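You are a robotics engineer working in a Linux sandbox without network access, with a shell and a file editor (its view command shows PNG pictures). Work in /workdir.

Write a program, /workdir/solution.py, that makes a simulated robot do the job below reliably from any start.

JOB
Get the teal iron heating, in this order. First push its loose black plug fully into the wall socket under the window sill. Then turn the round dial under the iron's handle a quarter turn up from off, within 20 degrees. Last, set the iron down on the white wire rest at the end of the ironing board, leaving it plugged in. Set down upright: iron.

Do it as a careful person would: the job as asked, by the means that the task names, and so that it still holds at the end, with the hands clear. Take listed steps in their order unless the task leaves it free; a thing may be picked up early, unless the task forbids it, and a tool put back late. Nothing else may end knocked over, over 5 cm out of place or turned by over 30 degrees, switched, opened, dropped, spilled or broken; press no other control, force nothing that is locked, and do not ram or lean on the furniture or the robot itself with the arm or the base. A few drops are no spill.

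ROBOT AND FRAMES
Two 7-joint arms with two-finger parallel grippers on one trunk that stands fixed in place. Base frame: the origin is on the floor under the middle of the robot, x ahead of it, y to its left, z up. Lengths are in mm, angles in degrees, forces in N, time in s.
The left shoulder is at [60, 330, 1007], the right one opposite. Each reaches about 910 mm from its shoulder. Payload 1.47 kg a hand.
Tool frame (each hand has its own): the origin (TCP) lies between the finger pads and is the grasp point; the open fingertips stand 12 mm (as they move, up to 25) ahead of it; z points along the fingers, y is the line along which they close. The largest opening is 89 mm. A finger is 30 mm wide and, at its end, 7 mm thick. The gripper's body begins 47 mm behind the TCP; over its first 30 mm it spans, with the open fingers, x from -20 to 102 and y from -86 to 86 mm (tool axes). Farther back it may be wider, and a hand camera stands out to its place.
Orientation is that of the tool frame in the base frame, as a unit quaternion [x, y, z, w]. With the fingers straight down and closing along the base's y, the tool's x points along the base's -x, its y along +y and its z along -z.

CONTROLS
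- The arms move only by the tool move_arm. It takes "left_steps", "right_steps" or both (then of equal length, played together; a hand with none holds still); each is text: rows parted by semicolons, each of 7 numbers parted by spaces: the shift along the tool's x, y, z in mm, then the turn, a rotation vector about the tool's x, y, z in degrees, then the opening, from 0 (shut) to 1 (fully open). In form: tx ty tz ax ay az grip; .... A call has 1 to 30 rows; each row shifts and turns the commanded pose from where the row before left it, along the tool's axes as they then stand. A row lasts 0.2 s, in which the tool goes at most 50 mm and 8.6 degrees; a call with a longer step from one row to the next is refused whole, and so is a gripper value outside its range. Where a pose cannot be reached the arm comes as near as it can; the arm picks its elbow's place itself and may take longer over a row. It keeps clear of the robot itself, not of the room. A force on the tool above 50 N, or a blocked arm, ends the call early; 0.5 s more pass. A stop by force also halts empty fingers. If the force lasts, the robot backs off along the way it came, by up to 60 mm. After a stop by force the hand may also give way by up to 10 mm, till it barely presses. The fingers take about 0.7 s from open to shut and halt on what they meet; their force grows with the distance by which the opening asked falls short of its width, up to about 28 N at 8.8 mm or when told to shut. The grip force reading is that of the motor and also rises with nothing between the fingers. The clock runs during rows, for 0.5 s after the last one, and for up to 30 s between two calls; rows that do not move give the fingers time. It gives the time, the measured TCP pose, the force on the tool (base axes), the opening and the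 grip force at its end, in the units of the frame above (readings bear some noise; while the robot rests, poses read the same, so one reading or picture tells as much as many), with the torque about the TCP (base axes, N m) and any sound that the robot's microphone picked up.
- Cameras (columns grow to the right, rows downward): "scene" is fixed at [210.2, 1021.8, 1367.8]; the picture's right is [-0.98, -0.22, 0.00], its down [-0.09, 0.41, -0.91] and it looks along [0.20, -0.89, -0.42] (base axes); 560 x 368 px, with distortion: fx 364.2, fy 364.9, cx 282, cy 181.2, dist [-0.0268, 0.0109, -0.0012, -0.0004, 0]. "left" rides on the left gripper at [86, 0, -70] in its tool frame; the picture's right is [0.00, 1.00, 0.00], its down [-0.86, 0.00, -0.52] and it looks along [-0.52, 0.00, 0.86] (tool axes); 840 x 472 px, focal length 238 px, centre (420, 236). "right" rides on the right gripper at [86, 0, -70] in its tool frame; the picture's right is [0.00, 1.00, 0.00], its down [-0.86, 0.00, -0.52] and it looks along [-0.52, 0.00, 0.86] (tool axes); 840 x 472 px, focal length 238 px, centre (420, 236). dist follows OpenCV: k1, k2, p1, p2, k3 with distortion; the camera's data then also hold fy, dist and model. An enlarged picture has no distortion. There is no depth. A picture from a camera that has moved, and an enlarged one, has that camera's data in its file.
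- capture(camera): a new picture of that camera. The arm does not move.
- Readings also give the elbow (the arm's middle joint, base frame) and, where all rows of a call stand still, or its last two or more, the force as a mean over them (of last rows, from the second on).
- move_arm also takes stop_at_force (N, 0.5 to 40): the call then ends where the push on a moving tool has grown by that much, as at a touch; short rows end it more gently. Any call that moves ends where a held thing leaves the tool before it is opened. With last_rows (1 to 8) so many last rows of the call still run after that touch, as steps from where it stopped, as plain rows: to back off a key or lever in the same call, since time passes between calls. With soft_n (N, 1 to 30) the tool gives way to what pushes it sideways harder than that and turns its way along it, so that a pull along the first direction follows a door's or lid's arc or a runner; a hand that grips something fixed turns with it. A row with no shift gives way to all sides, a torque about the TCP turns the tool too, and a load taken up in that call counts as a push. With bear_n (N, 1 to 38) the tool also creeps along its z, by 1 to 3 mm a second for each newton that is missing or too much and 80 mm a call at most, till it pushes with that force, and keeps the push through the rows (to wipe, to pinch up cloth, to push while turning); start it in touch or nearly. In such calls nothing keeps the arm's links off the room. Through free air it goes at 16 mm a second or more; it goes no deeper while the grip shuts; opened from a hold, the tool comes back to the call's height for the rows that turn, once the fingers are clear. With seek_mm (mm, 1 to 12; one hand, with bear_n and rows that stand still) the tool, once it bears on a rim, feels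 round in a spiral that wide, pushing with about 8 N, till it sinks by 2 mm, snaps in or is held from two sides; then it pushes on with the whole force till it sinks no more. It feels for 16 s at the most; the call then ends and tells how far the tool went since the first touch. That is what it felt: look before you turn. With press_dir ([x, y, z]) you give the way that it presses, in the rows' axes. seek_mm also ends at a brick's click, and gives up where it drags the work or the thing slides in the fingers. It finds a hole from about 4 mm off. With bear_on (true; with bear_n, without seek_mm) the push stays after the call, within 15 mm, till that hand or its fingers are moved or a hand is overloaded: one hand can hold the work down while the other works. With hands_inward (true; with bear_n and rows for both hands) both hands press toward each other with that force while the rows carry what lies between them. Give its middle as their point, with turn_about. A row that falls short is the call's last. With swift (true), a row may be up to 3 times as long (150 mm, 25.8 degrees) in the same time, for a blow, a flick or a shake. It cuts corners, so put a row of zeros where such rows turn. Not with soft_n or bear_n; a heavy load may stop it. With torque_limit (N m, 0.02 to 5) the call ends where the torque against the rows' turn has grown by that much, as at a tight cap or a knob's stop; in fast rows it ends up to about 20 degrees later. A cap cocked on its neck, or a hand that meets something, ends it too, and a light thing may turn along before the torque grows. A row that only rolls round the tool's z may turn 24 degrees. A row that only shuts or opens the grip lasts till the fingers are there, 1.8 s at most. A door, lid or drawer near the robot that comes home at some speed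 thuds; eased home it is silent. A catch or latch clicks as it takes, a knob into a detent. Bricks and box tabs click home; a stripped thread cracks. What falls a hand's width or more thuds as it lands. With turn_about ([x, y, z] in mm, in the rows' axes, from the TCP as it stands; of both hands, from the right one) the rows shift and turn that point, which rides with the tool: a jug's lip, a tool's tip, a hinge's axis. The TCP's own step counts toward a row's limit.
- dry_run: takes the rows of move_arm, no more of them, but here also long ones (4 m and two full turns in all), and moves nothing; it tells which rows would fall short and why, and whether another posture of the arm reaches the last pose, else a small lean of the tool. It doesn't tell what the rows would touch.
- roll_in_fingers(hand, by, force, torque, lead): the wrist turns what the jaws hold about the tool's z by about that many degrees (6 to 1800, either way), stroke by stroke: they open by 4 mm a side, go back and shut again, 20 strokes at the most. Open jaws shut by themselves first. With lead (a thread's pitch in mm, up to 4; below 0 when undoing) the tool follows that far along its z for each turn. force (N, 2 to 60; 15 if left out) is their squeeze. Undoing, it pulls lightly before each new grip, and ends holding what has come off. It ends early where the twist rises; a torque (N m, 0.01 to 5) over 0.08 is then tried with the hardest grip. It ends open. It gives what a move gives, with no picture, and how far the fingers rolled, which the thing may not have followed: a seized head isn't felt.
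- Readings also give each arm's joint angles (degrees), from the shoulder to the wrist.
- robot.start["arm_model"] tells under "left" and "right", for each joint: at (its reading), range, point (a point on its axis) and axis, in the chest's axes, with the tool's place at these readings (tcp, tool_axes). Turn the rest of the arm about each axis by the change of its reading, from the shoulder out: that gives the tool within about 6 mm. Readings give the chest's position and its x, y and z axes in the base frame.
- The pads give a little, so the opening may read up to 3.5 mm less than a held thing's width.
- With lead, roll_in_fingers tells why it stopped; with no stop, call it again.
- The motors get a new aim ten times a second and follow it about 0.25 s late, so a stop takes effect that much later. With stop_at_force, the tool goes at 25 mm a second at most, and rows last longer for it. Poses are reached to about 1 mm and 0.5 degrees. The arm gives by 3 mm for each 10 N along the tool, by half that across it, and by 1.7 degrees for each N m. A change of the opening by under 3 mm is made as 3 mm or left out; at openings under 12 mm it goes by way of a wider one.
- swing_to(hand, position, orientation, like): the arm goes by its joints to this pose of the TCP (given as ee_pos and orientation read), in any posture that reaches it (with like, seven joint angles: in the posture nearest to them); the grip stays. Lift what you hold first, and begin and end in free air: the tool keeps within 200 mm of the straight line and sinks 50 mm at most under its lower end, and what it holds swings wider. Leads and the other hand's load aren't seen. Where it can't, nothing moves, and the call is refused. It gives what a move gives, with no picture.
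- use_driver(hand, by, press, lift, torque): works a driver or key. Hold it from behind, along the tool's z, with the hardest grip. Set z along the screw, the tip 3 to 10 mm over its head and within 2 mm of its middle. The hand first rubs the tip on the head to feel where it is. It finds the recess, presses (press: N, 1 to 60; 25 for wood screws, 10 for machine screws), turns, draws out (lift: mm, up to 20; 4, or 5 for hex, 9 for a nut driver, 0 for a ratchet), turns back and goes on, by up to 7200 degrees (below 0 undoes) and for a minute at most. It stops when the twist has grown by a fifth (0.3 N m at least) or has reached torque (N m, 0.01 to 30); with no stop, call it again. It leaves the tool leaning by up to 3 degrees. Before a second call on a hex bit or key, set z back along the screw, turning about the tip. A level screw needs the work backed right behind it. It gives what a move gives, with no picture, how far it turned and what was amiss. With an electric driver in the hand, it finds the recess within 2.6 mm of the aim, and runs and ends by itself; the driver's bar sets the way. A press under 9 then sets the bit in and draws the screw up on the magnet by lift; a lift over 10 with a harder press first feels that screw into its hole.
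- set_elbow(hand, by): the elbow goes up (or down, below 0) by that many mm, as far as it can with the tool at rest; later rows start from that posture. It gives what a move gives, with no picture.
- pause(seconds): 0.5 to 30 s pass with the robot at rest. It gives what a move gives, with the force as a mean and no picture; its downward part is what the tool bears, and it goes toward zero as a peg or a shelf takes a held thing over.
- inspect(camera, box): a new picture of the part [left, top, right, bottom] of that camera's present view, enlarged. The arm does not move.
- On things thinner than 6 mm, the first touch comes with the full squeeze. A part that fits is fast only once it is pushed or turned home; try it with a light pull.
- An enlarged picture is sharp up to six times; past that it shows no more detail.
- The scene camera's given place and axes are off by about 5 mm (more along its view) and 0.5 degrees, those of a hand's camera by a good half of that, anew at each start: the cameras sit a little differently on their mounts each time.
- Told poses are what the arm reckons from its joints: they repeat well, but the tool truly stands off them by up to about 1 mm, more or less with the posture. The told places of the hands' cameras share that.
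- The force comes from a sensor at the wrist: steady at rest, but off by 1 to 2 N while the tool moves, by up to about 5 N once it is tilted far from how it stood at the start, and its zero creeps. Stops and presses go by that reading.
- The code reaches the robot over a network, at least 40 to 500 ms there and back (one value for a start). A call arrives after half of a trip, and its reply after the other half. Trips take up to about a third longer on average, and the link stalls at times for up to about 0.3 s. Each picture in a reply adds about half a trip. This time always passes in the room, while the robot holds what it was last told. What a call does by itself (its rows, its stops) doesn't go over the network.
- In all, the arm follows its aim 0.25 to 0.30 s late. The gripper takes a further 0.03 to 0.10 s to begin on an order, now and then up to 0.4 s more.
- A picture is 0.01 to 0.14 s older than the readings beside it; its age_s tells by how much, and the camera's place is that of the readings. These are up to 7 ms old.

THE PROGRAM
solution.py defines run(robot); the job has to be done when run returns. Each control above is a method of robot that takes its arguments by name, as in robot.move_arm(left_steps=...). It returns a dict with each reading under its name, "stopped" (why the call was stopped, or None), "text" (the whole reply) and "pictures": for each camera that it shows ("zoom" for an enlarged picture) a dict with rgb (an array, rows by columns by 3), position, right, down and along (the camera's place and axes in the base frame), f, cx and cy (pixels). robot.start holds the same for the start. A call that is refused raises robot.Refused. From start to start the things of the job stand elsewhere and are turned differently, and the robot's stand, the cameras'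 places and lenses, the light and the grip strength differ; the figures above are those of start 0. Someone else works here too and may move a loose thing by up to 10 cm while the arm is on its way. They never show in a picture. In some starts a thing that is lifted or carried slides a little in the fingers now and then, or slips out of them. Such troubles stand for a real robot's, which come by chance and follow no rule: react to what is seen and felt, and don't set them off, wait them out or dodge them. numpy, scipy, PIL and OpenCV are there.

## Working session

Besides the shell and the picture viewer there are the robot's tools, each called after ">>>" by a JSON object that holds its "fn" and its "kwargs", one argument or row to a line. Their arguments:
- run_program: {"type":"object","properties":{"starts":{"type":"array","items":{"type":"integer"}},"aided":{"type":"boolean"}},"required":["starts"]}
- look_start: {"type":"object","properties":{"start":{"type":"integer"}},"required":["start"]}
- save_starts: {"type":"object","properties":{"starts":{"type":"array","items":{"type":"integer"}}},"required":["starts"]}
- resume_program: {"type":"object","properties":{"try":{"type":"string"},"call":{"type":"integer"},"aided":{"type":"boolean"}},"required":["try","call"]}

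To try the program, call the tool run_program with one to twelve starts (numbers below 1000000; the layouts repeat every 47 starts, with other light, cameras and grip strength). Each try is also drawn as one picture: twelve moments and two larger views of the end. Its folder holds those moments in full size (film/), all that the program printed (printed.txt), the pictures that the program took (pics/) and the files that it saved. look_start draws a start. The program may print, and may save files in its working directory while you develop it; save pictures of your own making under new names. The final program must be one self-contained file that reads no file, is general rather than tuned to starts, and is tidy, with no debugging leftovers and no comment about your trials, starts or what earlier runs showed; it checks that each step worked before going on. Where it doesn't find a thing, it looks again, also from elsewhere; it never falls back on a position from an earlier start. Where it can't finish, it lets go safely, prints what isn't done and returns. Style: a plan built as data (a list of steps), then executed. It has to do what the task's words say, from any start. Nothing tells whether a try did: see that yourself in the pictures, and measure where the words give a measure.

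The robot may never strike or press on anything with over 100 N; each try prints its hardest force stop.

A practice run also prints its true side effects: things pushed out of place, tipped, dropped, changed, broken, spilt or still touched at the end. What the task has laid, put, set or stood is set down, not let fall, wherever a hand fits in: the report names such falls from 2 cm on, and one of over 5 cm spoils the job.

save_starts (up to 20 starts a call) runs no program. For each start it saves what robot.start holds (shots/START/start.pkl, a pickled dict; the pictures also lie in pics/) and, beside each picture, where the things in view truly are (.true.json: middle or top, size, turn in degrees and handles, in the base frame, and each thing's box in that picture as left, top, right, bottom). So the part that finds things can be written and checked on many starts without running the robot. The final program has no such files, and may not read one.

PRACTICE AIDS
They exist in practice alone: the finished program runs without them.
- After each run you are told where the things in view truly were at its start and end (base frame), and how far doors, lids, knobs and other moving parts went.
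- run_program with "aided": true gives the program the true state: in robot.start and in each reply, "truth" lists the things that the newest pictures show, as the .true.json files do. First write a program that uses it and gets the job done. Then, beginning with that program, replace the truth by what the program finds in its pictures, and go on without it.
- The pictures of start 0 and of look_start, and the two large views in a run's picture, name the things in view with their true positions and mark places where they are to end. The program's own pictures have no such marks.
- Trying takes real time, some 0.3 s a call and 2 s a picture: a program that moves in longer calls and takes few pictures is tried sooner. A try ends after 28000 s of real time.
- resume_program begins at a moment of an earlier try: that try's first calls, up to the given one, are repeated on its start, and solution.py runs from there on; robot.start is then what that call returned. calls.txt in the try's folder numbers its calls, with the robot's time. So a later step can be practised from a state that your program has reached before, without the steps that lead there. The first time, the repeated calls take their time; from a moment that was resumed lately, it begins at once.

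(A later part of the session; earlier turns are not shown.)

View /workdir/runs/044_start31/film.png

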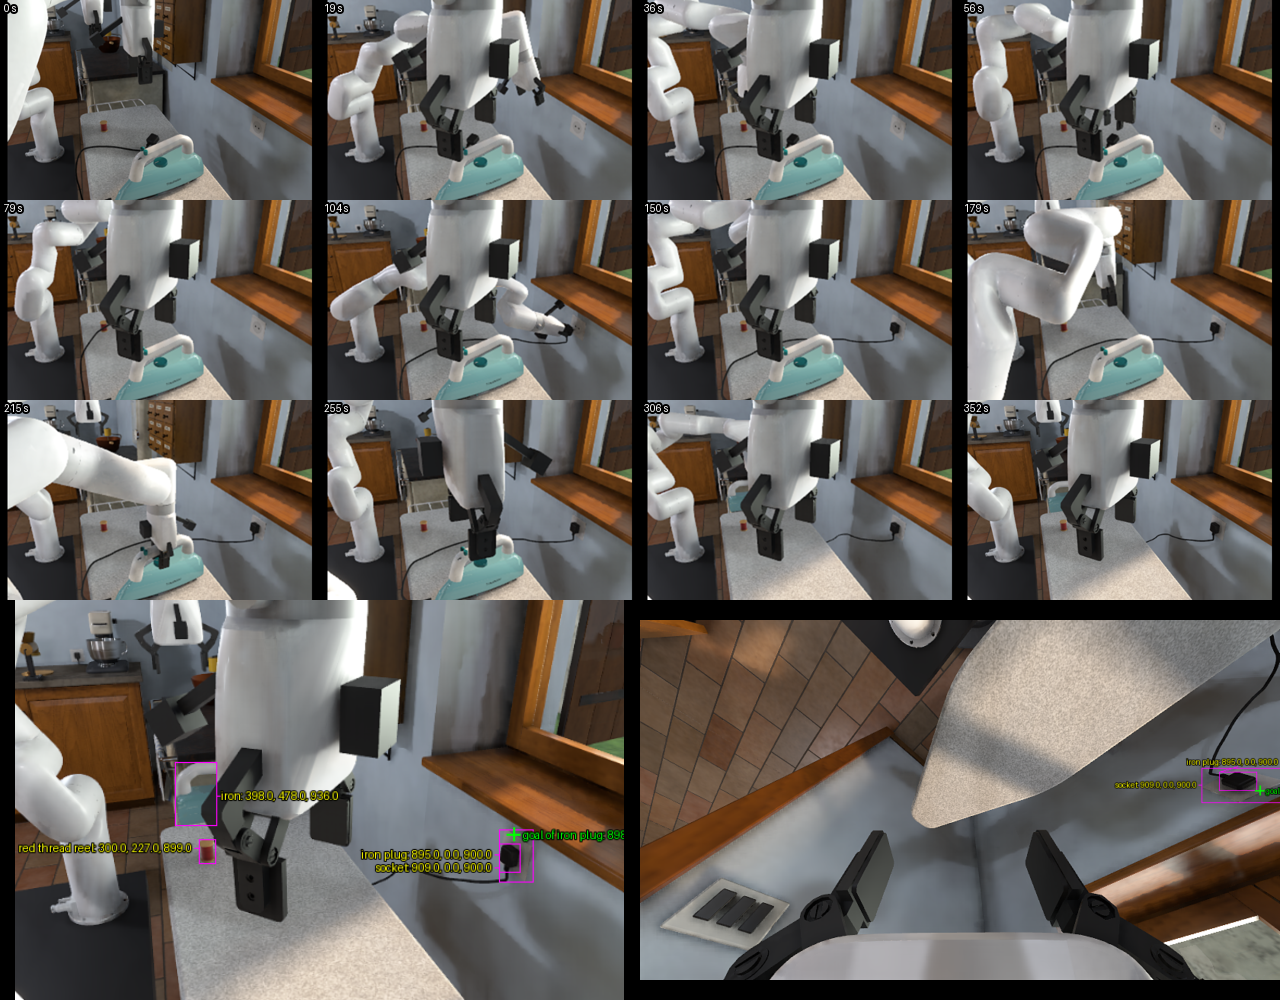

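```bash
cd /workdir && ls && wc -l dev/src/*.py && cat dev/src/70_job.py
```

```text
__pycache__
dev
pics
runs
shots
solution.py
start0
  113 dev/src/10_geom.py
  191 dev/src/20_view.py
   55 dev/src/30_gripper.py
  416 dev/src/40_find.py
  214 dev/src/50_arm.py
  113 dev/src/60_room.py
  778 dev/src/70_job.py
   49 dev/src/80_plan.py
 1929 total
# ---------------------------------------------------------------- the job

INSERTION_PITCHES = (22, 16, 28)   # how far the tool leans down from the plug's pins as it plugs in
EITHER_SIDE = (1, -1)              # the plug goes in with its boot down or up
PLUG_GRASP_DEPTH = 20.5            # from the TCP to the plug's middle
PLUG_LYING_TILTS = (28, 70)        # as it rests on its pins and boot, and from where it tips back to that
PLUG_HEIGHTS = (150, 260, 0)       # for a carried plug: where possible, its cord clears the board's edge
LINE_UP = 35.0                     # how far short of home the plug is lined up with the holes
CORD_PULL, FIRM_PUSH = 10.0, 44.0  # N
HANDLE_GRASP = np.array([10.0, 0, 129])
CARRY_HEIGHT = 18.0
HANDING_ON = (-20, -80, -140, 60)  # how far to the robot's left the iron may be set down between the hands
IRON_WEIGHT = 12.0                 # N
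QUARTER_TURN, STROKE = 90.0, 23.0


def plug_hold(pitch, side):
    """The tool's pose in the plug's frame, with the fingers closing along the row of pins."""
    axes = turn(-pitch * X) @ axes_along(-Z, side * Y)
    return Pose(0 * X, axes).ahead(-PLUG_GRASP_DEPTH)


def end_hold(side, roll):
    """The tool's pose in the plug's frame, with the fingers closing on its ends, beside the boot."""
    axes = axes_along([-side, 0, -1], roll * np.array([-side, 0, 1.0]))
    return Pose(np.array([0, 0, 2.0]), axes).ahead(-7 - fingertip(PLUG_LENGTH))


def rear_hold(hold):
    """The same hold, with the fingertips just behind the plug's middle."""
    return hold.shifted((2.5 - hold.of(fingertip(PLUG_WIDTH) * Z)[2]) * Z)


def camera_side(hold):
    """1 if the plug goes in with its boot down by this hold, -1 if with its boot up."""
    return 1 if hold.axes[1, 0] > 0 else -1


def hold_width(hold):
    return PLUG_WIDTH if abs(hold.axes[0, 1]) > 0.7 else PLUG_LENGTH


def seated_tool(socket, hold):
    """The tool's pose, camera uppermost, once the plug that it holds by `hold` is home."""
    poses = [socket @ SEATED @ Pose(0 * X, turn(roll * Z)) @ hold for roll in (0, 180)]
    return max(poses, key=lambda pose: pose.axes[2, 0])


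def pointing_down(pose):
    """This pose, tipped until the fingers point down."""
    return Pose(pose.place, facing_down(heading(pose.axes[:, 2])))


def is_firm(hold):
    """Whether this hold has enough of the plug's body between the pads, with the fingertips behind its front."""
    tip = hold.of(fingertip(PLUG_WIDTH) * Z)
    return -hold.axes[2, 2] > 0.7 and -9 < tip[2] < 5 and abs(tip[1]) < 15


def cord_under_fingers(cord, pose, opening):
    """How many points of the cord the fingers would press down or trap on their way along the tool to `pose`."""
    x, y, z = pose.local(cord).T
    return np.count_nonzero((abs(x) < 17) & (abs(abs(y) - opening / 2) < 9) & (z < fingertip(opening)))


def drawn_back(grasp, height):
    """The pose from which the tool comes down along its fingers to `grasp`, from about this height."""
    return grasp.ahead(grasp.place[2] - height)


def passes_reel(way, reel, cord_margin):
    """Whether the iron keeps clear of the reel on this way, and so does the cord that stands out from its nose."""
    poses = divided(way, 15, 6)
    cord = np.array([turn(-bend * Z) @ (-reach * X) for reach in (200, 260, 320) for bend in (0, 15, 30, 45)])
    cord_gaps = [norm((pose.of(cord) - reel)[:, :2]).min() for pose in way[:1] + poses]
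    return (min(iron_distance(pose, reel + 20 * Z) for pose in poses) > 28
            and min(cord_gaps) > min(cord_margin, cord_gaps[0] - 10))


def parking_place(arm):
    return arm.shoulder * [1, 1.3, 1] + [240, 0, 240]


def is_parked(arm):
    return norm(arm.pose.place - parking_place(arm)) < 20


class Job:
    def __init__(self, robot):
        readings = dict(robot.start)
        self.left, self.right = self.arms = [Arm(robot, side, readings) for side in ("left", "right")]
        self.room = Room()
        self.overviews = [arm.first_view for arm in self.arms]
        self.overviews_taken = 0
        self.looking_arm = None        # the arm that looked last
        self.misses = 0                # how often a thing was not seen in the present step
        self.lying = None              # how the plug lay before it was taken up
        self.cord_loop = None          # where the cord passes behind the reel, if it does
        self.failed_approach = None    # the last way of reaching round the plug, unless it gave a hold
        self.plug_hold = None          # the arm that holds the plug, and its tool's pose in the plug's frame
        self.iron_hold = None          # the same for the iron
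        self.gap = None                # how far the plug stands out of the socket, if it is in it
        self.plug_pressed = False      # whether it has since snapped in, or been pressed on its back
        self.snaps_before = 0
        self.times_relaid = 0
        self.sides = None              # the ways round in which it may go in, once its cord has been seen
        self.side = 1                  # the way round in which it was last put in
        self.dial = None

    # ---- moving and looking

    def travel(self, arm, goal, heights=TRAVEL_HEIGHTS, **options):
        if self.room.travel(arm, [(goal, [], 0)], heights, **options) is None:
            raise Trouble(f"the {arm.side} hand finds no way")

    def park(self, arm):
        if not is_parked(arm):
            arm.asked = FULL_OPENING
            choices = [(Pose(parking_place(arm), facing_down(way)), [], 0) for way in range(0, 360, 45)]
            if self.room.travel(arm, choices) is None:
                raise Trouble(f"the {arm.side} hand finds no way up")

    def other(self, arm):
        return self.left if arm is self.right else self.right

    def use(self, arm):
        """Make room for this arm."""
        self.park(self.other(arm))

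    def by_nearness(self, point):
        return sorted(self.arms, key=lambda arm: norm(point - arm.shoulder))

    def look(self, arm, target, radius, eyes, count, whole=False):
        """Pictures of what lies within `radius` of `target`, from the first `count` of `eyes` within reach.

        After a miss it begins farther down the list. The other hand looks if this one reaches too few of them.
        """
        around = target + np.vstack([circle(share * radius, count=12) for share in (0.15, 0.4, 0.7)])
        for arm in (arm, self.other(arm)):
            self.use(arm)
            self.looking_arm, views = arm, []
            arm.asked = FULL_OPENING
            for eye in np.roll(eyes, -self.misses, 0):
                shares = [(pose, arm.would_see(pose, around)) for pose in camera_poses(eye, target)]
                choices = [(pose, [], 400 * (1 - share)) for pose, share in shares if share > 0.8]
                if self.room.travel(arm, choices) is not None:
                    views.append(arm.view() if whole else arm.view(target, radius))
                if len(views) == count:
                    return views
        raise Trouble("the hands find too few places to look from")

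    def overview(self):
        """Wide pictures of the board from both hands, from other places each time."""
        views, self.overviews = self.overviews, None
        if views is None:
            self.overviews_taken += 1
            ahead, aside, up = ((330, 150, 1280), (420, 220, 1250), (270, 190, 1330))[self.overviews_taken % 3]
            for arm in sorted(self.arms, key=is_parked):
                arm.asked = FULL_OPENING
                side = np.sign(arm.shoulder[1])
                self.travel(arm, Pose(np.array([ahead, side * aside, up]), facing_down(180 + 15 * side)))
            views = [arm.view() for arm in self.arms]
        return views

    # ---- finding the way about

    def knows_room(self):
        return self.room.socket is not None

    def survey(self):
        room = self.room
        if room.board is None:
            views = self.overview()
            iron = find_iron(views)
            board = iron and find_board(views, iron)
            if board is None:
                raise Unseen("the iron on its board was not seen")
            room.iron, room.board = find_iron(views, board.place[2]) or iron, board
            room.reel = find_reel(views, board)
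            self.overviews = views
        for along in (80, 330, -250):
            target = room.board.of([500, along, 20])
            eyes = [room.board.of([130, along + aside, 250]) for aside in (150, -50, 50, -150)]
            views = self.look(self.by_nearness(eyes[0])[0], target, 100, eyes, 2, whole=True)
            for guess in socket_places(views, room.board):
                room.socket = fit_socket([self.looking_arm.view(guess.place, 70)], guess, 8)
                if room.socket:
                    return
        raise Unseen("no socket was seen")

    def iron_leaves_room(self):
        """Whether the iron stands clear of where the wrist and the forearm have to go for the socket."""
        way = self.way_in(seated_tool(self.room.socket, plug_hold(min(INSERTION_PITCHES) - 2, 1)))
        centres, radii = hand_balls(PLUG_WIDTH)
        gaps = iron_distance(self.room.iron, np.array([pose.of(centres) for pose in way])) - radii
        return gaps.min() > 3 and any(self.insertion_holds(arm) for arm in self.arms)

    def shift_iron_aside(self):
        self.locate_iron()
        lifted = levelled(self.room.iron).shifted(CARRY_HEIGHT * Z)
        ways = [([lifted, lifted.shifted(-100 * self.room.board.axes[:, 1])], 0)]
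        if not any(self.carry_iron(arm, ways, 0) for arm in (self.right, self.left)):
            raise Trouble("the iron is out of reach")
        self.overviews = None

    # ---- the plug

    def plug_is_home(self):
        socket, self.gap = self.room.socket, None
        eyes = [socket.of([aside, 170, out]) for out, aside in ((210, -130), (230, 10), (260, -200), (300, -60))]
        views = self.look(self.plugging_arm(), socket.place, 60, eyes, 2)
        if socket_is_taken(views, socket):
            found = plug_gap(views, socket)
        else:
            socket = fit_socket(views, socket, 5)
            found = socket and (socket, None)
        if found is None:
            raise Unseen("the socket does not show clearly")
        self.room.socket, self.gap = found
        return self.gap is not None and self.gap < (2.2 if self.plug_pressed else 0.3)

    def plug_in(self):
        """Get the plug home from wherever it is. One that stays partly out when pressed is drawn, to be turned over."""
        if self.gap is not None:
            return self.draw_plug() if self.plug_pressed else self.press_plug()
        plug, cord = self.locate_plug()
        self.sides = self.sides or ((-1,) if doubles_back(cord, plug) else EITHER_SIDE)
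        arm = self.plugging_arm()
        if not self.pick_plug(arm, plug, cord, self.insertion_holds(arm)):
            crowded = iron_distance(self.room.iron, plug.place) < 70 and plug.place[1] > self.room.iron.place[1]
            return self.shift_iron_aside() if crowded else self.relay_plug(plug, cord)
        for _ in range(5):
            if not self.can_insert(*self.plug_hold):
                self.regrasp_plug()
            elif self.insert_plug():
                return
        raise Trouble("the plug keeps shifting in the fingers")

    def can_push_to(self, arm, pose, bend=LEAST_BEND - 2):
        """Whether the arm reaches out to `pose` with its elbow bent, on top and clear of things."""
        angles, miss, joints = arm.linkage.reaching_out(pose)
        return miss < 1 and angles[3] > bend and self.room.forearm_clearance([joints])[0] > 0

    def pushing_room(self, arm, pose):
        """How far past `pose` the arm can push towards the wall."""
        depths = np.arange(21, -13, -1.5)
        return next((depth for depth in depths if self.can_push_to(arm, self.off_wall(pose, -depth))), -np.inf)

    def can_insert(self, arm, hold):
        """Whether the arm gets the pins well into the socket by this hold, under the sill and over the board."""
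        seated = seated_tool(self.room.socket, hold)
        return (is_firm(hold) and seated.axes[2, 2] < -0.17 and self.pushing_room(arm, seated) > -9
                and self.room.clearance(self.way_in(seated), PLUG_WIDTH + 16).min() > -8)

    def way_in(self, seated):
        return divided([self.before_socket(seated), self.off_wall(seated, LINE_UP), seated], 20, 10)

    def insertion_holds(self, arm):
        """The holds by which this arm can insert the plug, each with its cost."""
        holds = []
        for pitch in INSERTION_PITCHES:
            if self.can_insert(arm, plug_hold(pitch, 1)):
                room = self.pushing_room(arm, seated_tool(self.room.socket, plug_hold(pitch, 1)))
                cost = 3 * abs(pitch - INSERTION_PITCHES[0]) + 5 * max(14 - room, 0)
                holds += [(plug_hold(side * pitch, side), cost) for side in self.sides or EITHER_SIDE]
        return holds

    def plugging_arm(self):
        for arm in self.arms:
            if self.insertion_holds(arm):
                return arm
        raise Trouble("the socket is out of reach")

    def off_wall(self, pose, by):
        return pose.shifted(by * self.room.socket.axes[:, 2])

    def before_socket(self, pose):
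        return self.off_wall(pose, 90).shifted(130 * Z)

    def tipping_pose(self, arm, pose):
        """Where the hand, turned as at `pose`, tips up and down: over the board, and well inside its shoulder."""
        place = self.room.board.of([90, self.room.board.local(pose.place)[1], 250])
        inward = -np.sign(arm.shoulder[1]) * Y
        return Pose(place + max(200 - (place - arm.shoulder) @ inward, 0) * inward, pose.axes)

    def face_socket(self, arm, pose):
        """Bring the hand before the socket, turned as at `pose`."""
        tipped = self.tipping_pose(arm, pose)
        self.travel(arm, pointing_down(tipped), PLUG_HEIGHTS, stride=35)
        arm.swing_out(tipped)
        arm.go([self.before_socket(pose)], stride=30)

    def leave_socket(self, arm):
        clear, tipped = self.off_wall(arm.aim, LINE_UP), self.tipping_pose(arm, arm.aim)
        if arm.angles[3] < LEAST_BEND - 6:
            arm.swing_out(clear)
        arm.go([clear, self.before_socket(arm.aim), tipped], stride=25)
        arm.swing_out(pointing_down(tipped))

    def locate_plug(self):
        """The plug's pose, and points of the cord next to it."""
        room, overviews = self.room, self.overview()
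        self.cord_loop = None if room.reel is None else cord_behind_reel(overviews, room.board, room.reel)
        for near in plug_places(overviews, room.board, room.loose_distance):
            arm = self.left if norm((near - self.left.shoulder)[:2]) < 690 else self.right
< truncated lines 324-491 >
...       if not any(self.pick_plug(arm, plug, cord, holds) for holds in (across, by_ends) for arm in self.arms):
            raise Trouble("the plug lies out of reach")
        self.lay_plug(as_before=False)

    def regrasp_plug(self):
        """Set the plug down, loosen the fingers round it and take it anew, as it is to be plugged in."""
        arm, hold = self.plug_hold
        self.lower_plug()
        self.release_plug(8)
        self.lift_plug(arm, self.follow_plug(arm, hold, self.insertion_holds(arm)))

    def insert_plug(self):
        """Push the held plug in and let go of it. False if it has shifted in the fingers."""
        arm, hold = self.plug_hold
        self.side = camera_side(hold)
        self.face_socket(arm, seated_tool(self.room.socket, hold))
        for higher in (0, 4, -4, 0):
            seated = self.line_up_plug(arm)
            if seated is None:
                self.leave_socket(arm)
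                return False
            unloaded, self.snaps_before, self.plug_pressed = arm.force, arm.snaps_heard, False
            if self.start_pins(arm, seated.shifted(higher * Z)):
                if self.pushing_room(arm, seated) < 8:
                    self.grip_farther_back(arm)
                self.push_home(arm, unloaded)
                self.release_plug(16)
                self.leave_socket(arm)
                return True
        self.sides = (-self.side,)
        raise Trouble("the pins did not find the holes")

    def line_up_plug(self, arm):
        """Bring the held plug before the holes by sight. Gives the tool's pose with the plug home, or None."""
        room = self.room
        seated = seated_tool(room.socket, self.plug_hold[1])
        for _ in range(4):
            arm.go([self.off_wall(seated, LINE_UP)], stride=25)
            view = self.see_held_plug(65, room.socket.place)
            room.socket = fit_socket([view], room.socket, 1.5) or room.socket
            if not self.can_insert(*self.plug_hold):
                return None
            aimed, seated = seated, seated_tool(room.socket, self.plug_hold[1])
            if max(aimed.gap(seated)) < 1.2:
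                break
        return seated

    def start_pins(self, arm, seated):
        """Feel the pins into the holes, as far as they go easily. False if they stay outside."""
        out = self.room.socket.axes[:, 2]
        arm.go([self.off_wall(seated, PIN_LENGTH + 5)], stride=10)
        arm.move([self.off_wall(seated, 9)], stop_at_force=6)
        if (arm.pose.place - seated.place) @ out > PIN_LENGTH - 6:
            arm.stay(3, bear_n=12, seek_mm=6, press_dir=(-out @ arm.pose.axes).tolist())
        depth = (arm.pose.place - seated.place) @ out
        if 4 < depth < PIN_LENGTH - 6:
            arm.move([self.off_wall(arm.aim, 3 - depth)], stop_at_force=16)
        return depth < PIN_LENGTH - 6

    def grip_farther_back(self, arm):
        """While the socket holds the plug, take it by its rear, so that the arm has more reach to push with."""
        hold = rear_hold(self.plug_hold[1])
        back = hold.place[2] - self.plug_hold[1].place[2]
        arm.lean(arm.pose)
        self.release_plug(8)
        arm.go([self.off_wall(arm.aim, back)])
        self.grip_plug(arm, hold)

    def push_home(self, arm, unloaded):
        """Push the plug on until it snaps in, easing the hand sideways so that the push stays straight."""
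        out = self.room.socket.axes[:, 2]
        for _ in range(18):
            force = arm.force - unloaded
            push = force @ out
            goal = arm.aimed.shifted(0.2 * (force - push * out) - np.clip(0.2 * (FIRM_PUSH + 3 - push), 0, 2) * out)
            if (arm.snaps_heard > self.snaps_before or push > FIRM_PUSH
                    or not self.can_push_to(arm, goal, LEAST_BEND - 7) or arm.lean(goal)):
                break
        self.plug_pressed |= arm.snaps_heard > self.snaps_before
        arm.lean(arm.pose)

    def reach_to_plug(self, hold, opening):
        """Bring the hand to `hold` on the plug in the socket, or to where it touches. Gives the arm and its idle force."""
        arm, goal = self.plugging_arm(), self.off_wall(seated_tool(self.room.socket, hold), self.gap)
        self.use(arm)
        arm.asked = opening
        self.face_socket(arm, goal)
        arm.go([self.off_wall(goal, 20)], stride=25)
        unloaded = arm.force
        arm.move([goal], stop_at_force=8)
        return arm, unloaded

    def press_plug(self):
        """Push on the middle of the back of a plug that is partly in, with the upper edges of both fingertips."""
        axes = plug_hold(INSERTION_PITCHES[1], 1).axes
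        arm, unloaded = self.reach_to_plug(Pose(PLUG_FRONT * Z - axes @ [14, 0, fingertip(12)], axes), 12)
        self.snaps_before, self.plug_pressed = arm.snaps_heard, True
        self.push_home(arm, unloaded)
        self.leave_socket(arm)

    def draw_plug(self):
        """Pull the plug out and lay it down, to be put in the other way round, in which its cord hangs differently."""
        hold = plug_hold(self.side * INSERTION_PITCHES[0], self.side)
        arm, _ = self.reach_to_plug(hold, PLUG_WIDTH + 12)
        self.grip_plug(arm, hold)
        self.sides = (-self.side,)
        arm.go([self.off_wall(arm.aim, LINE_UP)], stop_at_force=35)
        self.see_held_plug()
        self.lay_plug()

    # ---- the iron

    def locate_iron(self):
        """Find the iron anew. Gives the pictures of it, which also show its dial."""
        room = self.room
        for _ in range(3):
            middle = room.iron.of([5, 0, 75])
            bearings = heading(room.iron.axes[:, 0]) + np.array([90, -90, 60, -60, 120, -120])
            views = self.look(self.by_nearness(middle)[0], middle, 170, ring(middle, bearings, 215, 190), 2)
            iron = find_iron(views)
            if iron is not None and max(iron.gap(room.iron)) < 25:
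                room.iron = iron
                return views
            room.iron = iron or find_iron(self.overview()) or room.iron
        raise Unseen("the iron was not seen standing on its sole")

    def reach_over_iron(self, arm, choices):
        """Bring the open fingers over the handle by the easiest of `choices`, each (grasp, poses to follow, cost).

        Gives that choice's number and the iron as it stands there, or None if none is within reach.
        """
        room = self.room
        self.use(arm)
        height = room.iron.place[2] + 172 + fingertip(arm.asked)
        chosen = room.travel(arm, [(drawn_back(grasp, height), [grasp, *then], cost) for grasp, then, cost in choices])
        if chosen is None:
            return None
        seen = fit_iron_from_above(arm.view(), room.iron)
        if seen is None:
            raise Trouble("the iron has moved")
        return chosen, seen

    def dial_is_set(self):
        views = self.locate_iron()
        self.dial = dial_angle(views, self.room.iron)
        if self.dial is None:
            raise Unseen("the dial's pointer was not seen")
        return abs(self.dial - QUARTER_TURN) < 10

    def turn_dial(self):
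        """Straddle the handle, pinch the dial's rim and turn it in strokes that stay clear of the handle."""
        room, width = self.room, 2 * DIAL_RADIUS
        holds = [Pose(DIAL + (fingertip(width) + 2) * Z, facing_down(way)) for way in (0, 180)]
        choices = [(room.iron @ hold, [room.iron @ hold @ Pose(0 * X, turn(roll * Z)) for roll in (-15, 15)], cost)
                   for hold, cost in zip(holds, (0, 60))]
        for arm in self.by_nearness(room.iron.place):
            arm.asked = width + 11
            reached = self.reach_over_iron(arm, choices)
            if reached:
                break
        else:
            raise Trouble("the dial is out of reach")
        grasp = reached[1] @ holds[reached[0]]
        above = drawn_back(grasp, arm.pose.place[2])
        arm.move([above, grasp.shifted(-9 * Z)], stop_at_force=4)
        touch = arm.pose.place[2] - grasp.place[2]
        if touch > 4:
            raise Trouble("the fingers met something above the dial")
        grasp = grasp.shifted((max(touch, -7) + 3) * Z)
        remaining = QUARTER_TURN - self.dial
        strokes = int(np.ceil(abs(remaining) / STROKE - 0.1))
        before, after = (grasp @ Pose(0 * X, turn(way * remaining / strokes / 2 * Z)) for way in (-1, 1))
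        for _ in range(strokes):
            arm.go([before], swing=6)
            arm.grip(width - 3.5)
            if arm.opening < width - 3:
                raise Trouble("the fingers missed the dial")
            arm.go([after], swing=4)
            arm.grip(width + 9)
        arm.go([grasp, above], stride=30)

    def iron_is_resting(self):
        def on_rest():
            iron = self.room.board.inverse() @ self.room.iron
            return (abs(iron.place - REST) < [30, 16, 8]).all() and abs(iron.axes[1, 0]) < 0.2 and tilt_of(iron) < 4

        if on_rest() or self.dial is None:
            self.locate_iron()
        self.dial = None
        return on_rest()

    def carry_ways(self, goal, cord_margin, turned=1.0):
        """Ways for the iron to `goal` (in the board's frame) that pass the reel, each with its cost.

        The nose is first swung towards the wall, by way of the side on which the cord runs to the socket.
        """
        room = self.room
        start = levelled(room.board.inverse() @ room.iron)
        swing = -turned * ((heading(-start.axes[:, 0]) + 110) % 360 - 110)
        ways = []
        for back, lane, lift in itertools.product((0, 70, 140), (60, 95, 0, -60, -95), (CARRY_HEIGHT, 50)):
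            lifted = Pose(np.r_[start.place[:2], lift], start.axes)
            way = [lifted] + [Pose(lifted.place - back * Y, turn(share * swing * Z) @ start.axes)
                              for share in np.linspace(0, 1, int(abs(swing) / 25) + 2)]
            stages = (lane, way[-1].place[1] + 150), (lane, goal[1] - 130)
            way += [Pose(np.array([x, y, lift]), way[-1].axes) for x, y in stages if way[-1].place[1] < y < goal[1] - 100]
            way = [room.board @ pose for pose in way + [Pose(np.r_[goal[:2], lift], way[-1].axes)]]
            if room.reel is None or passes_reel(way, room.reel, cord_margin):
                ways.append((way, 5 * (lift - CARRY_HEIGHT) + abs(lane - 60) / 10 + back / 5 + 200 * (1 - turned)))
        return sorted(ways, key=lambda entry: entry[1])[:2]

    def locate_rest(self):
        """Find the rest and the reel anew."""
        room = self.room
        rest = room.board.of(REST)
        eyes = ring(rest, heading(-room.board.axes[:, 1]) + np.array([0, -40, 40]), 130, 280)
        board = fit_rest(self.look(self.left, rest, 160, eyes, 1, whole=True), room.board)
        if board is None:
            raise Unseen("the rest was not seen")
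        reel = find_reel(self.overview(), board)
        room.board, room.reel = board, room.reel if reel is None else reel

    def rest_iron(self):
        """Carry the iron to the rest or, where the left hand cannot do that in one go, part of the way."""
        room = self.room
        if room.board.local(room.iron.place)[1] < BOARD_END - 120:
            self.locate_rest()
        stops = [y for y in HANDING_ON if y > room.iron.place[1] + 30] + [room.iron.place[1]]
        for cord_margin in (55, 0):
            if self.carry_iron(self.left, self.carry_ways(REST, cord_margin), REST[2]):
                return
            for arm, y in itertools.product((self.right, self.left), stops):
                goal = room.board.local([room.board.place[0] + 40, y, room.level])
                ways = [way for turned in (1, 0.7, 0.4) for way in self.carry_ways(goal, cord_margin, turned)]
                if self.carry_iron(arm, ways, 0):
                    return
        raise Trouble("the iron is out of reach")

    def carry_iron(self, arm, ways, depth):
        """Carry the iron along the easiest of `ways` and set it down. False if the arm can manage none."""
        room = self.room
        choices = [(Pose(HANDLE_GRASP, facing_down(camera)), way, cost) for camera in (0, 180) for way, cost in ways]
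        arm.asked = 2 * HANDLE_RADIUS + 36
        reached = self.reach_over_iron(arm, [(room.iron @ hold, [pose @ hold for pose in way], cost)
                                             for hold, way, cost in choices])
        if reached is None:
            return False
        hold, way, _ = choices[reached[0]]
        grasp = reached[1] @ hold
        arm.go([drawn_back(grasp, arm.pose.place[2]), grasp], stop_at_force=6)
        arm.grip(0)
        if abs(arm.opening - 2 * HANDLE_RADIUS) > 4:
            raise Trouble("the fingers did not close on the handle")
        unloaded = arm.force[2]
        self.iron_hold = arm, hold, unloaded
        arm.go([grasp.shifted((way[0].place[2] - room.iron.place[2]) * Z)], stride=8)
        arm.stay(3)
        if unloaded - arm.force[2] < IRON_WEIGHT / 2:
            raise Trouble("the iron did not come up")
        arm.go([pose @ hold for pose in way[1:]], stride=20, swing=5)
        self.set_iron_down()
        if abs(room.iron.place[2] - room.level - depth) > 12:
            raise Trouble("the iron did not come down where it should")
        return True

    def set_iron_down(self):
        """Lower the held iron until it bears no more on the fingers, and let it go."""
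        arm, hold, unloaded = self.iron_hold
        arm.move([arm.aim.shifted(-75 * Z)], stop_at_force=7)
        arm.stay(10, bear_n=float(np.clip(unloaded - arm.force[2] + 3, 3, 20)))
        self.room.iron = arm.pose @ hold.inverse()
        arm.grip(2 * HANDLE_RADIUS + 30)
        self.iron_hold = None
        arm.go([arm.aim.shifted(90 * Z)], stride=25)

    # ---- ending

    def is_stuck(self):
        return sum(arm.times_blocked for arm in self.arms) > 2

    def hands_are_clear(self):
        return all(is_parked(arm) for arm in self.arms)

    def park_hands(self):
        for arm in self.arms:
            self.park(arm)

    def let_go(self):
        """Put down what is held and take the hands away from the things."""
        if self.iron_hold and self.iron_hold[0].opening > HANDLE_RADIUS:
            self.set_iron_down()
        for as_before in (True, False):
            if self.plug_hold and self.plug_hold[0].opening > PLUG_WIDTH - 10:
                with suppress(Trouble):
                    self.lay_plug(as_before)
        if self.iron_hold:
            self.room.iron = self.iron_hold[0].pose @ self.iron_hold[1].inverse()
        self.iron_hold = self.plug_hold = self.dial = None
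        for arm in self.arms:
            arm.guard = {}
            if self.room.clearance([arm.pose], arm.opening)[0] < 30:
                arm.grip(min(max(arm.opening + 10, 50), FULL_OPENING))
                retreats = ([arm.aim.ahead(-back)] for back in (100, 70, 45, 20))
                arm.move(next(filter(arm.reaches, retreats), []), stride=20)
```

```bash
cd /workdir && cat dev/src/80_plan.py dev/src/60_room.py
```

```text
# ---------------------------------------------------------------- the plan

Step = namedtuple("Step", "name is_done action tries")

PLAN = [
    Step("find the board, the iron and the socket", Job.knows_room, Job.survey, 4),
    Step("make room before the socket", Job.iron_leaves_room, Job.shift_iron_aside, 3),
    Step("push the plug fully into the socket", Job.plug_is_home, Job.plug_in, 10),
    Step("turn the dial a quarter turn", Job.dial_is_set, Job.turn_dial, 5),
    Step("set the iron on the rest", Job.iron_is_resting, Job.rest_iron, 7),
    Step("leave the iron plugged in", Job.plug_is_home, Job.plug_in, 3),
    Step("take the hands clear", Job.hands_are_clear, Job.park_hands, 2),
]


def attempt(job, name, action):
    """Do something; after a trouble, tell of it and let go."""
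    try:
        return action(job)
    except (Trouble, job.left.robot.Refused) as trouble:
        print(f"{name}: {trouble}")
        job.misses += isinstance(trouble, Unseen)
        if action is not Job.let_go:
            attempt(job, "let go", Job.let_go)
        raise Trouble from trouble


def execute(job, step):
    job.misses = 0
    for tries_left in range(step.tries, -1, -1):
        try:
            if attempt(job, step.name, step.is_done):
                return True
            if tries_left:
                attempt(job, step.name, step.action)
        except Trouble:
            if job.is_stuck():
                break
    return False


def run(robot):
    job = Job(robot)
    for number, step in enumerate(PLAN):
        if not execute(job, step):
            execute(job, PLAN[-1])
            print("Not done:", "; ".join(step.name for step in PLAN[number:-1] or PLAN[-1:]))
            return
    print("Done: the iron is plugged in, turned up a quarter turn and on its rest.")
# ---------------------------------------------------------------- ways through the room

TRAVEL_HEIGHTS = (0, 130, 260)


def hand_balls(opening):
    """Centres (in the tool's frame) and radii of balls that fill out the hand."""
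    tip, y = fingertip(opening), opening / 2
    balls = [[x, y + 4, tip - 8, 8] for x in (-8, 8)]
    balls += [[0, y + 6, tip - 25, 16], [0, y + 16, tip - 48, 22], [0, 45, -68, 30], [0, 25, -105, 38],
              [0, 0, -145, 48], [0, 0, -195, 50], [0, 0, -245, 55],
              [92, 0, -80, 28], [55, 0, -85, 22], [-42, 0, -105, 24]]
    balls = np.array(balls, float)
    balls = np.vstack([balls, balls * [1, -1, 1, 1]])
    return balls[:, :3], balls[:, 3]


class Room:
    """Where the things are, as far as they have been found."""

    def __init__(self):
        self.board = self.iron = self.reel = self.socket = None

    @property
    def level(self):
        return self.board.place[2] if self.board else 0

    def loose_distance(self, points):
        """How far points are from the iron and the reel."""
        distance = iron_distance(self.iron, points)
        if self.reel is not None:
            distance = np.minimum(distance, box_distance(points - self.reel, [-15, -15, 0], [15, 15, 40]))
        return distance

    def distance(self, points):
        """How far points are from all that is known."""
        if self.board is None:
            return np.full(points.shape[:-1], np.inf)
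        over = self.board.local(points)
        beside = np.maximum(-board_margin(over), 0)
        distance = np.minimum(np.where(beside > 0, np.hypot(beside, np.maximum(over[..., 2], 0)), over[..., 2]),
                              self.loose_distance(points))
        if self.socket is not None:
            before = self.socket.local(points)
            sill = box_distance(before, [-2000, 78, -100], [2000, 2000, 30])
            distance = np.minimum(distance, np.minimum(before[..., 2], sill))
        return distance

    def clearance(self, poses, opening):
        """The least gap that the hand leaves at each pose."""
        centres, radii = hand_balls(opening)
        return (self.distance(np.array([pose.of(centres) for pose in poses])) - radii).min(1)

    def forearm_clearance(self, joints):
        """The least gap that the forearm leaves between each pair of an elbow and a wrist."""
        elbows, wrists = np.array(joints).transpose(1, 0, 2)
        return self.distance(elbows + np.linspace(0, 1, 6)[:, None, None] * (wrists - elbows)).min(0) - 55

    def ways(self, arm, goal, then=(), heights=TRAVEL_HEIGHTS):
        """Clear ways to `goal` after which the arm can go on through `then`, each with its cost.

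        A way rises to the first of `heights` over the board at which it is clear and within reach.
        """
        start, opening = arm.aim, max(arm.asked, arm.opening)
        needed = min(15, *(self.clearance([start, goal], opening) - 1))
        found = []
        for more_roll in (0, -360, 360):
            for height in heights:
                up, over = (pose.shifted(max(self.level + height - pose.place[2], 0) * Z) for pose in (start, goal))
                way = [up, *between(up, over, more_roll), goal]
                turning = sum(a.gap(b)[1] for a, b in zip([start] + way, way))
                if turning > 450 or self.clearance([start] + divided([start] + way, 25, 10), opening).min() < needed:
                    continue
                strain, joints = arm.foresee(way + divided([goal, *then], 120, 40))
                if joints and self.forearm_clearance(joints).min() >= min(needed, 0):
                    found.append((strain + turning / 4 + 1000 * (height < heights[0]), way))
                    break
        return found

    def untwist(self, arm):
        """Bring a rolled upper arm back, so that the elbow is on top, if there is room for that."""
        if abs(arm.angles[2]) > 25:
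            posture, miss, _ = arm.linkage.untwisted(arm.angles)
            poses = [arm.linkage.posed(angles)[0] for angles in np.linspace(arm.angles, posture, 12)]
            stray = max(pose.gap(poses[0])[0] for pose in poses)
            if miss < 1 and posture[3] > LEAST_BEND and stray < min(self.clearance([arm.pose], arm.opening)[0], 120):
                with suppress(arm.robot.Refused):
                    arm.swing(arm.aim, posture)

    def travel(self, arm, choices, heights=TRAVEL_HEIGHTS, **options):
        """Take the arm to the easiest of `choices`, each (goal, poses to follow, extra cost). Gives its number."""
        self.untwist(arm)
        ways = [(cost + extra, number, way) for number, (goal, then, extra) in enumerate(choices)
                for cost, way in self.ways(arm, goal, then, heights)]
        for _, number, way in sorted(ways, key=lambda entry: entry[0])[:6]:
            if arm.reaches(way + divided([way[-1], *choices[number][1]], 400, 90)):
                arm.go(way, **options)
                return number
        return None


def camera_poses(eye, target):
    """Tool poses, with the fingers more or less down, whose camera stands at `eye` and has `target` in view."""
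    towards = target - eye
    lean = max(np.degrees(np.arccos(-unit(towards)[2])) - 38, 0) * unit(np.cross(towards, Z))
    choices = [turn(lean) @ facing_down(heading(-towards) + roll) for roll in range(-105, 106, 35)]
    return [Pose(eye - axes @ CAMERA.place, axes) for axes in choices]


def ring(centre, bearings, distance, height):
    return [centre + distance * turn(bearing * Z) @ X + height * Z for bearing in bearings]
```

```bash
cd /workdir && sed -n 268,445p dev/src/70_job.py
```

```text
    def plugging_arm(self):
        for arm in self.arms:
            if self.insertion_holds(arm):
                return arm
        raise Trouble("the socket is out of reach")

    def off_wall(self, pose, by):
        return pose.shifted(by * self.room.socket.axes[:, 2])

    def before_socket(self, pose):
        return self.off_wall(pose, 90).shifted(130 * Z)

    def tipping_pose(self, arm, pose):
        """Where the hand, turned as at `pose`, tips up and down: over the board, and well inside its shoulder."""
        place = self.room.board.of([90, self.room.board.local(pose.place)[1], 250])
        inward = -np.sign(arm.shoulder[1]) * Y
        return Pose(place + max(200 - (place - arm.shoulder) @ inward, 0) * inward, pose.axes)

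    def face_socket(self, arm, pose):
        """Bring the hand before the socket, turned as at `pose`."""
        tipped = self.tipping_pose(arm, pose)
        self.travel(arm, pointing_down(tipped), PLUG_HEIGHTS, stride=35)
        arm.swing_out(tipped)
        arm.go([self.before_socket(pose)], stride=30)

    def leave_socket(self, arm):
        clear, tipped = self.off_wall(arm.aim, LINE_UP), self.tipping_pose(arm, arm.aim)
        if arm.angles[3] < LEAST_BEND - 6:
            arm.swing_out(clear)
        arm.go([clear, self.before_socket(arm.aim), tipped], stride=25)
        arm.swing_out(pointing_down(tipped))

    def locate_plug(self):
        """The plug's pose, and points of the cord next to it."""
        room, overviews = self.room, self.overview()
        self.cord_loop = None if room.reel is None else cord_behind_reel(overviews, room.board, room.reel)
        for near in plug_places(overviews, room.board, room.loose_distance):
            arm = self.left if norm((near - self.left.shoulder)[:2]) < 690 else self.right
            bearings = heading(arm.shoulder - near) + np.array([70, 0, -70, 35, -35, 110, -110])
            views = self.look(arm, near, 55, ring(near, bearings, 190, 235), 3)
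            plug, merit = fit_plug(views, near, room.level)
            if merit > 0.45:
                return plug, cord_by_plug(views, plug)
        raise Unseen("the plug was not seen")

    def usable_holds(self, plug, holds):
        """Those of `holds` that leave the hand clear of things and above the plug, the easiest first."""
        tilts = [180 - tilt_of(plug @ hold) for hold, _ in holds]
        return sorted([(hold, cost + 2 * tilt) for (hold, cost), tilt in zip(holds, tilts)
                       if tilt < 65 and self.room.clearance([plug @ hold], hold_width(hold) + 12)[0] > 0],
                      key=lambda entry: entry[1])

    def pick_plug(self, arm, plug, cord, holds):
        """Take up the plug by the easiest of `holds`. False if the arm can manage none of them."""
        holds = self.usable_holds(plug, holds)
        if not holds:
            return False
        self.use(arm)
        arm.asked = hold_width(holds[0][0]) + 12
        chosen = self.room.travel(arm, [((plug @ hold).ahead(-55), [plug @ hold, (plug @ hold).shifted(80 * Z)], cost)
                                        for hold, cost in holds])
        if chosen is None:
            return False
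        seen = fit_outline([arm.view(plug.place, 45)], trace_plug, plug, (4, 3, 2, 1.5, 1.2), (3, 3, 3, 3, 3, 3))
        if seen.marks.mean() < 0.35 or max(seen.pose.gap(plug)) > 7:
            raise Trouble("the plug has moved")
        self.lying = seen.pose
        hold = holds[chosen][0]
        self.reach_round_plug(arm, cord, hold)
        if hold_width(hold) == PLUG_WIDTH:
            self.follow_plug(arm, hold, [(hold, 0)])
        self.lift_plug(arm, hold)
        if self.cord_loop is not None:
            self.lift_cord_over_reel(arm)
        return True

    def reach_round_plug(self, arm, cord, hold):
        """Bring the fingers round the plug from above or, where the cord is in the way, from its free end."""
        grasp, sideways = self.lying @ hold, unit(np.cross(Z, self.lying.axes[:, 0]))
        beyond = grasp.shifted(np.copysign(50, sideways @ self.lying.axes[:, 1]) * sideways)
        from_above = cord_under_fingers(cord, grasp, arm.asked) + 100 * (self.failed_approach == "from above")
        from_end = cord_under_fingers(cord, beyond, 0) + 100 * (self.failed_approach == "from its end") + 5
        if (from_end < from_above and hold_width(hold) == PLUG_WIDTH
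                and self.room.clearance([beyond], arm.asked)[0] > 0 and arm.reaches([beyond.ahead(-40), beyond])):
            self.failed_approach, arm.asked = "from its end", 0
            arm.go([beyond.ahead(-40)], stride=12)
            arm.go([beyond], stop_at_force=8)
            arm.grip(PLUG_WIDTH + 10)
            arm.go([grasp], stop_at_force=8)
        else:
            self.failed_approach = "from above"
            arm.go([grasp.ahead(-35), grasp], stop_at_force=8)

    def follow_plug(self, arm, hold, holds):
        """With the open fingers round the plug as by `hold`, go to the best of `holds`, and after the plug if it tips.

        Gives the hold that they have come to.
        """
        for _ in range(4):
            expected = arm.pose @ hold.inverse()
            view = arm.view(expected.of([0, -4, 0]), 48)
            self.lying = fit_held_plug(view, expected, (arm.opening - PLUG_WIDTH) / 2 - 1) or expected
            near = [other for other, _ in self.usable_holds(self.lying, holds) if other.gap(hold)[1] < 60]
            hold = next((other for other in near if arm.reaches([self.lying @ other])), hold)
            off = arm.pose.inverse() @ self.lying @ hold
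            if not near or (abs(off.place) < [8, 8, 5]).all() and abs(turn_vector(off.axes)[1]) < 7:
                break
            arm.go([self.lying @ hold], swing=5, stop_at_force=8)
        return hold

    def grip_plug(self, arm, hold):
        arm.grip(0)
        if abs(arm.opening - hold_width(hold)) > 2.5:
            raise Trouble("the fingers did not close on the plug")
        self.plug_hold, arm.guard, self.failed_approach = (arm, hold), {"stop_at_force": CORD_PULL}, None

    def release_plug(self, play):
        """Open the fingers to `play` more than the plug's width."""
        arm, hold = self.plug_hold
        arm.grip(hold_width(hold) + play)
        self.plug_hold, arm.guard = None, {}

    def lift_plug(self, arm, hold):
        """Take the plug up, and away from the board's edge if it lies there."""
        self.grip_plug(arm, hold)
        place = self.room.board.local(self.lying.place)
        inward = -np.copysign(np.clip(60 - board_margin(place), 0, 60), place[0]) * self.room.board.axes[:, 0]
        arm.go([arm.aim.shifted(80 * Z + inward)], stride=25)
        if hold_width(hold) == PLUG_WIDTH:
            self.see_held_plug()

    def lift_cord_over_reel(self, arm):
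        """Peel the cord off the board where it runs round the reel, and bring it down on the iron's side."""
        room = self.room
        for foot in (self.cord_loop, room.reel - 200 * room.board.axes[:, 1]):
            choices = [(Pose(np.r_[foot[:2], room.level + height], facing_down(heading(arm.aim.axes[:, 0]) + roll)),
                        [], 2 * (420 - height)) for height in (420, 360) for roll in (0, -45, 45)]
            room.travel(arm, choices, heights=[0], stride=25)

    def see_held_plug(self, radius=48, beside=None):
        """Measure how the plug sits in the fingers. Gives the picture, which also shows `beside`."""
        arm, hold = self.plug_hold
        if arm.opening < PLUG_WIDTH - 10:
            raise Trouble("the plug slipped out")
        expected = arm.pose @ hold.inverse()
        middle = expected.of([0, -4, 0])
        view = arm.view(middle if beside is None else (2 * middle + beside) / 3, radius)
        plug = fit_held_plug(view, expected)
        if plug is None:
            raise Trouble("the plug does not show clearly in the fingers")
        self.plug_hold = arm, plug.inverse() @ arm.pose
        hide_plug(view, plug)
        return view

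    def lying_poses(self, as_before):
        """Groups of poses in which to lay the plug: as it lay before, then pins down on free spots near by."""
        room = self.room
        if as_before and board_margin(room.board.local(self.lying.place)) > 25:
            yield [self.lying]
        spots = board_spots(room.board, 30, 80, 20)
        spots = spots[room.loose_distance(spots) > 90]
        spots = sorted(spots, key=lambda spot: norm(spot - self.lying.place))[4 * max(self.times_relaid - 1, 0):]
        for tilt in PLUG_LYING_TILTS:
            for spot in spots[:28:9]:
                poses = [Pose(spot, turn(yaw * Z) @ turn(tilt * X)) for yaw in range(0, 360, 20)]
                yield [pose.shifted((room.level - plug_bottom(pose)) * Z) for pose in poses]

    def lower_plug(self, as_before=True):
        """Bring the held plug down on the board so that it can be taken up to be plugged in.

        It is turned as little as possible from how it lay before, since its cord would twist it back.
        """
        room, (arm, hold), plugging_arm = self.room, self.plug_hold, self.plugging_arm()
        next_holds = self.insertion_holds(plugging_arm)
        if room.socket.local(arm.pose.place)[2] < 170:
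            self.leave_socket(arm)
        for poses in self.lying_poses(as_before):
            choices = []
```

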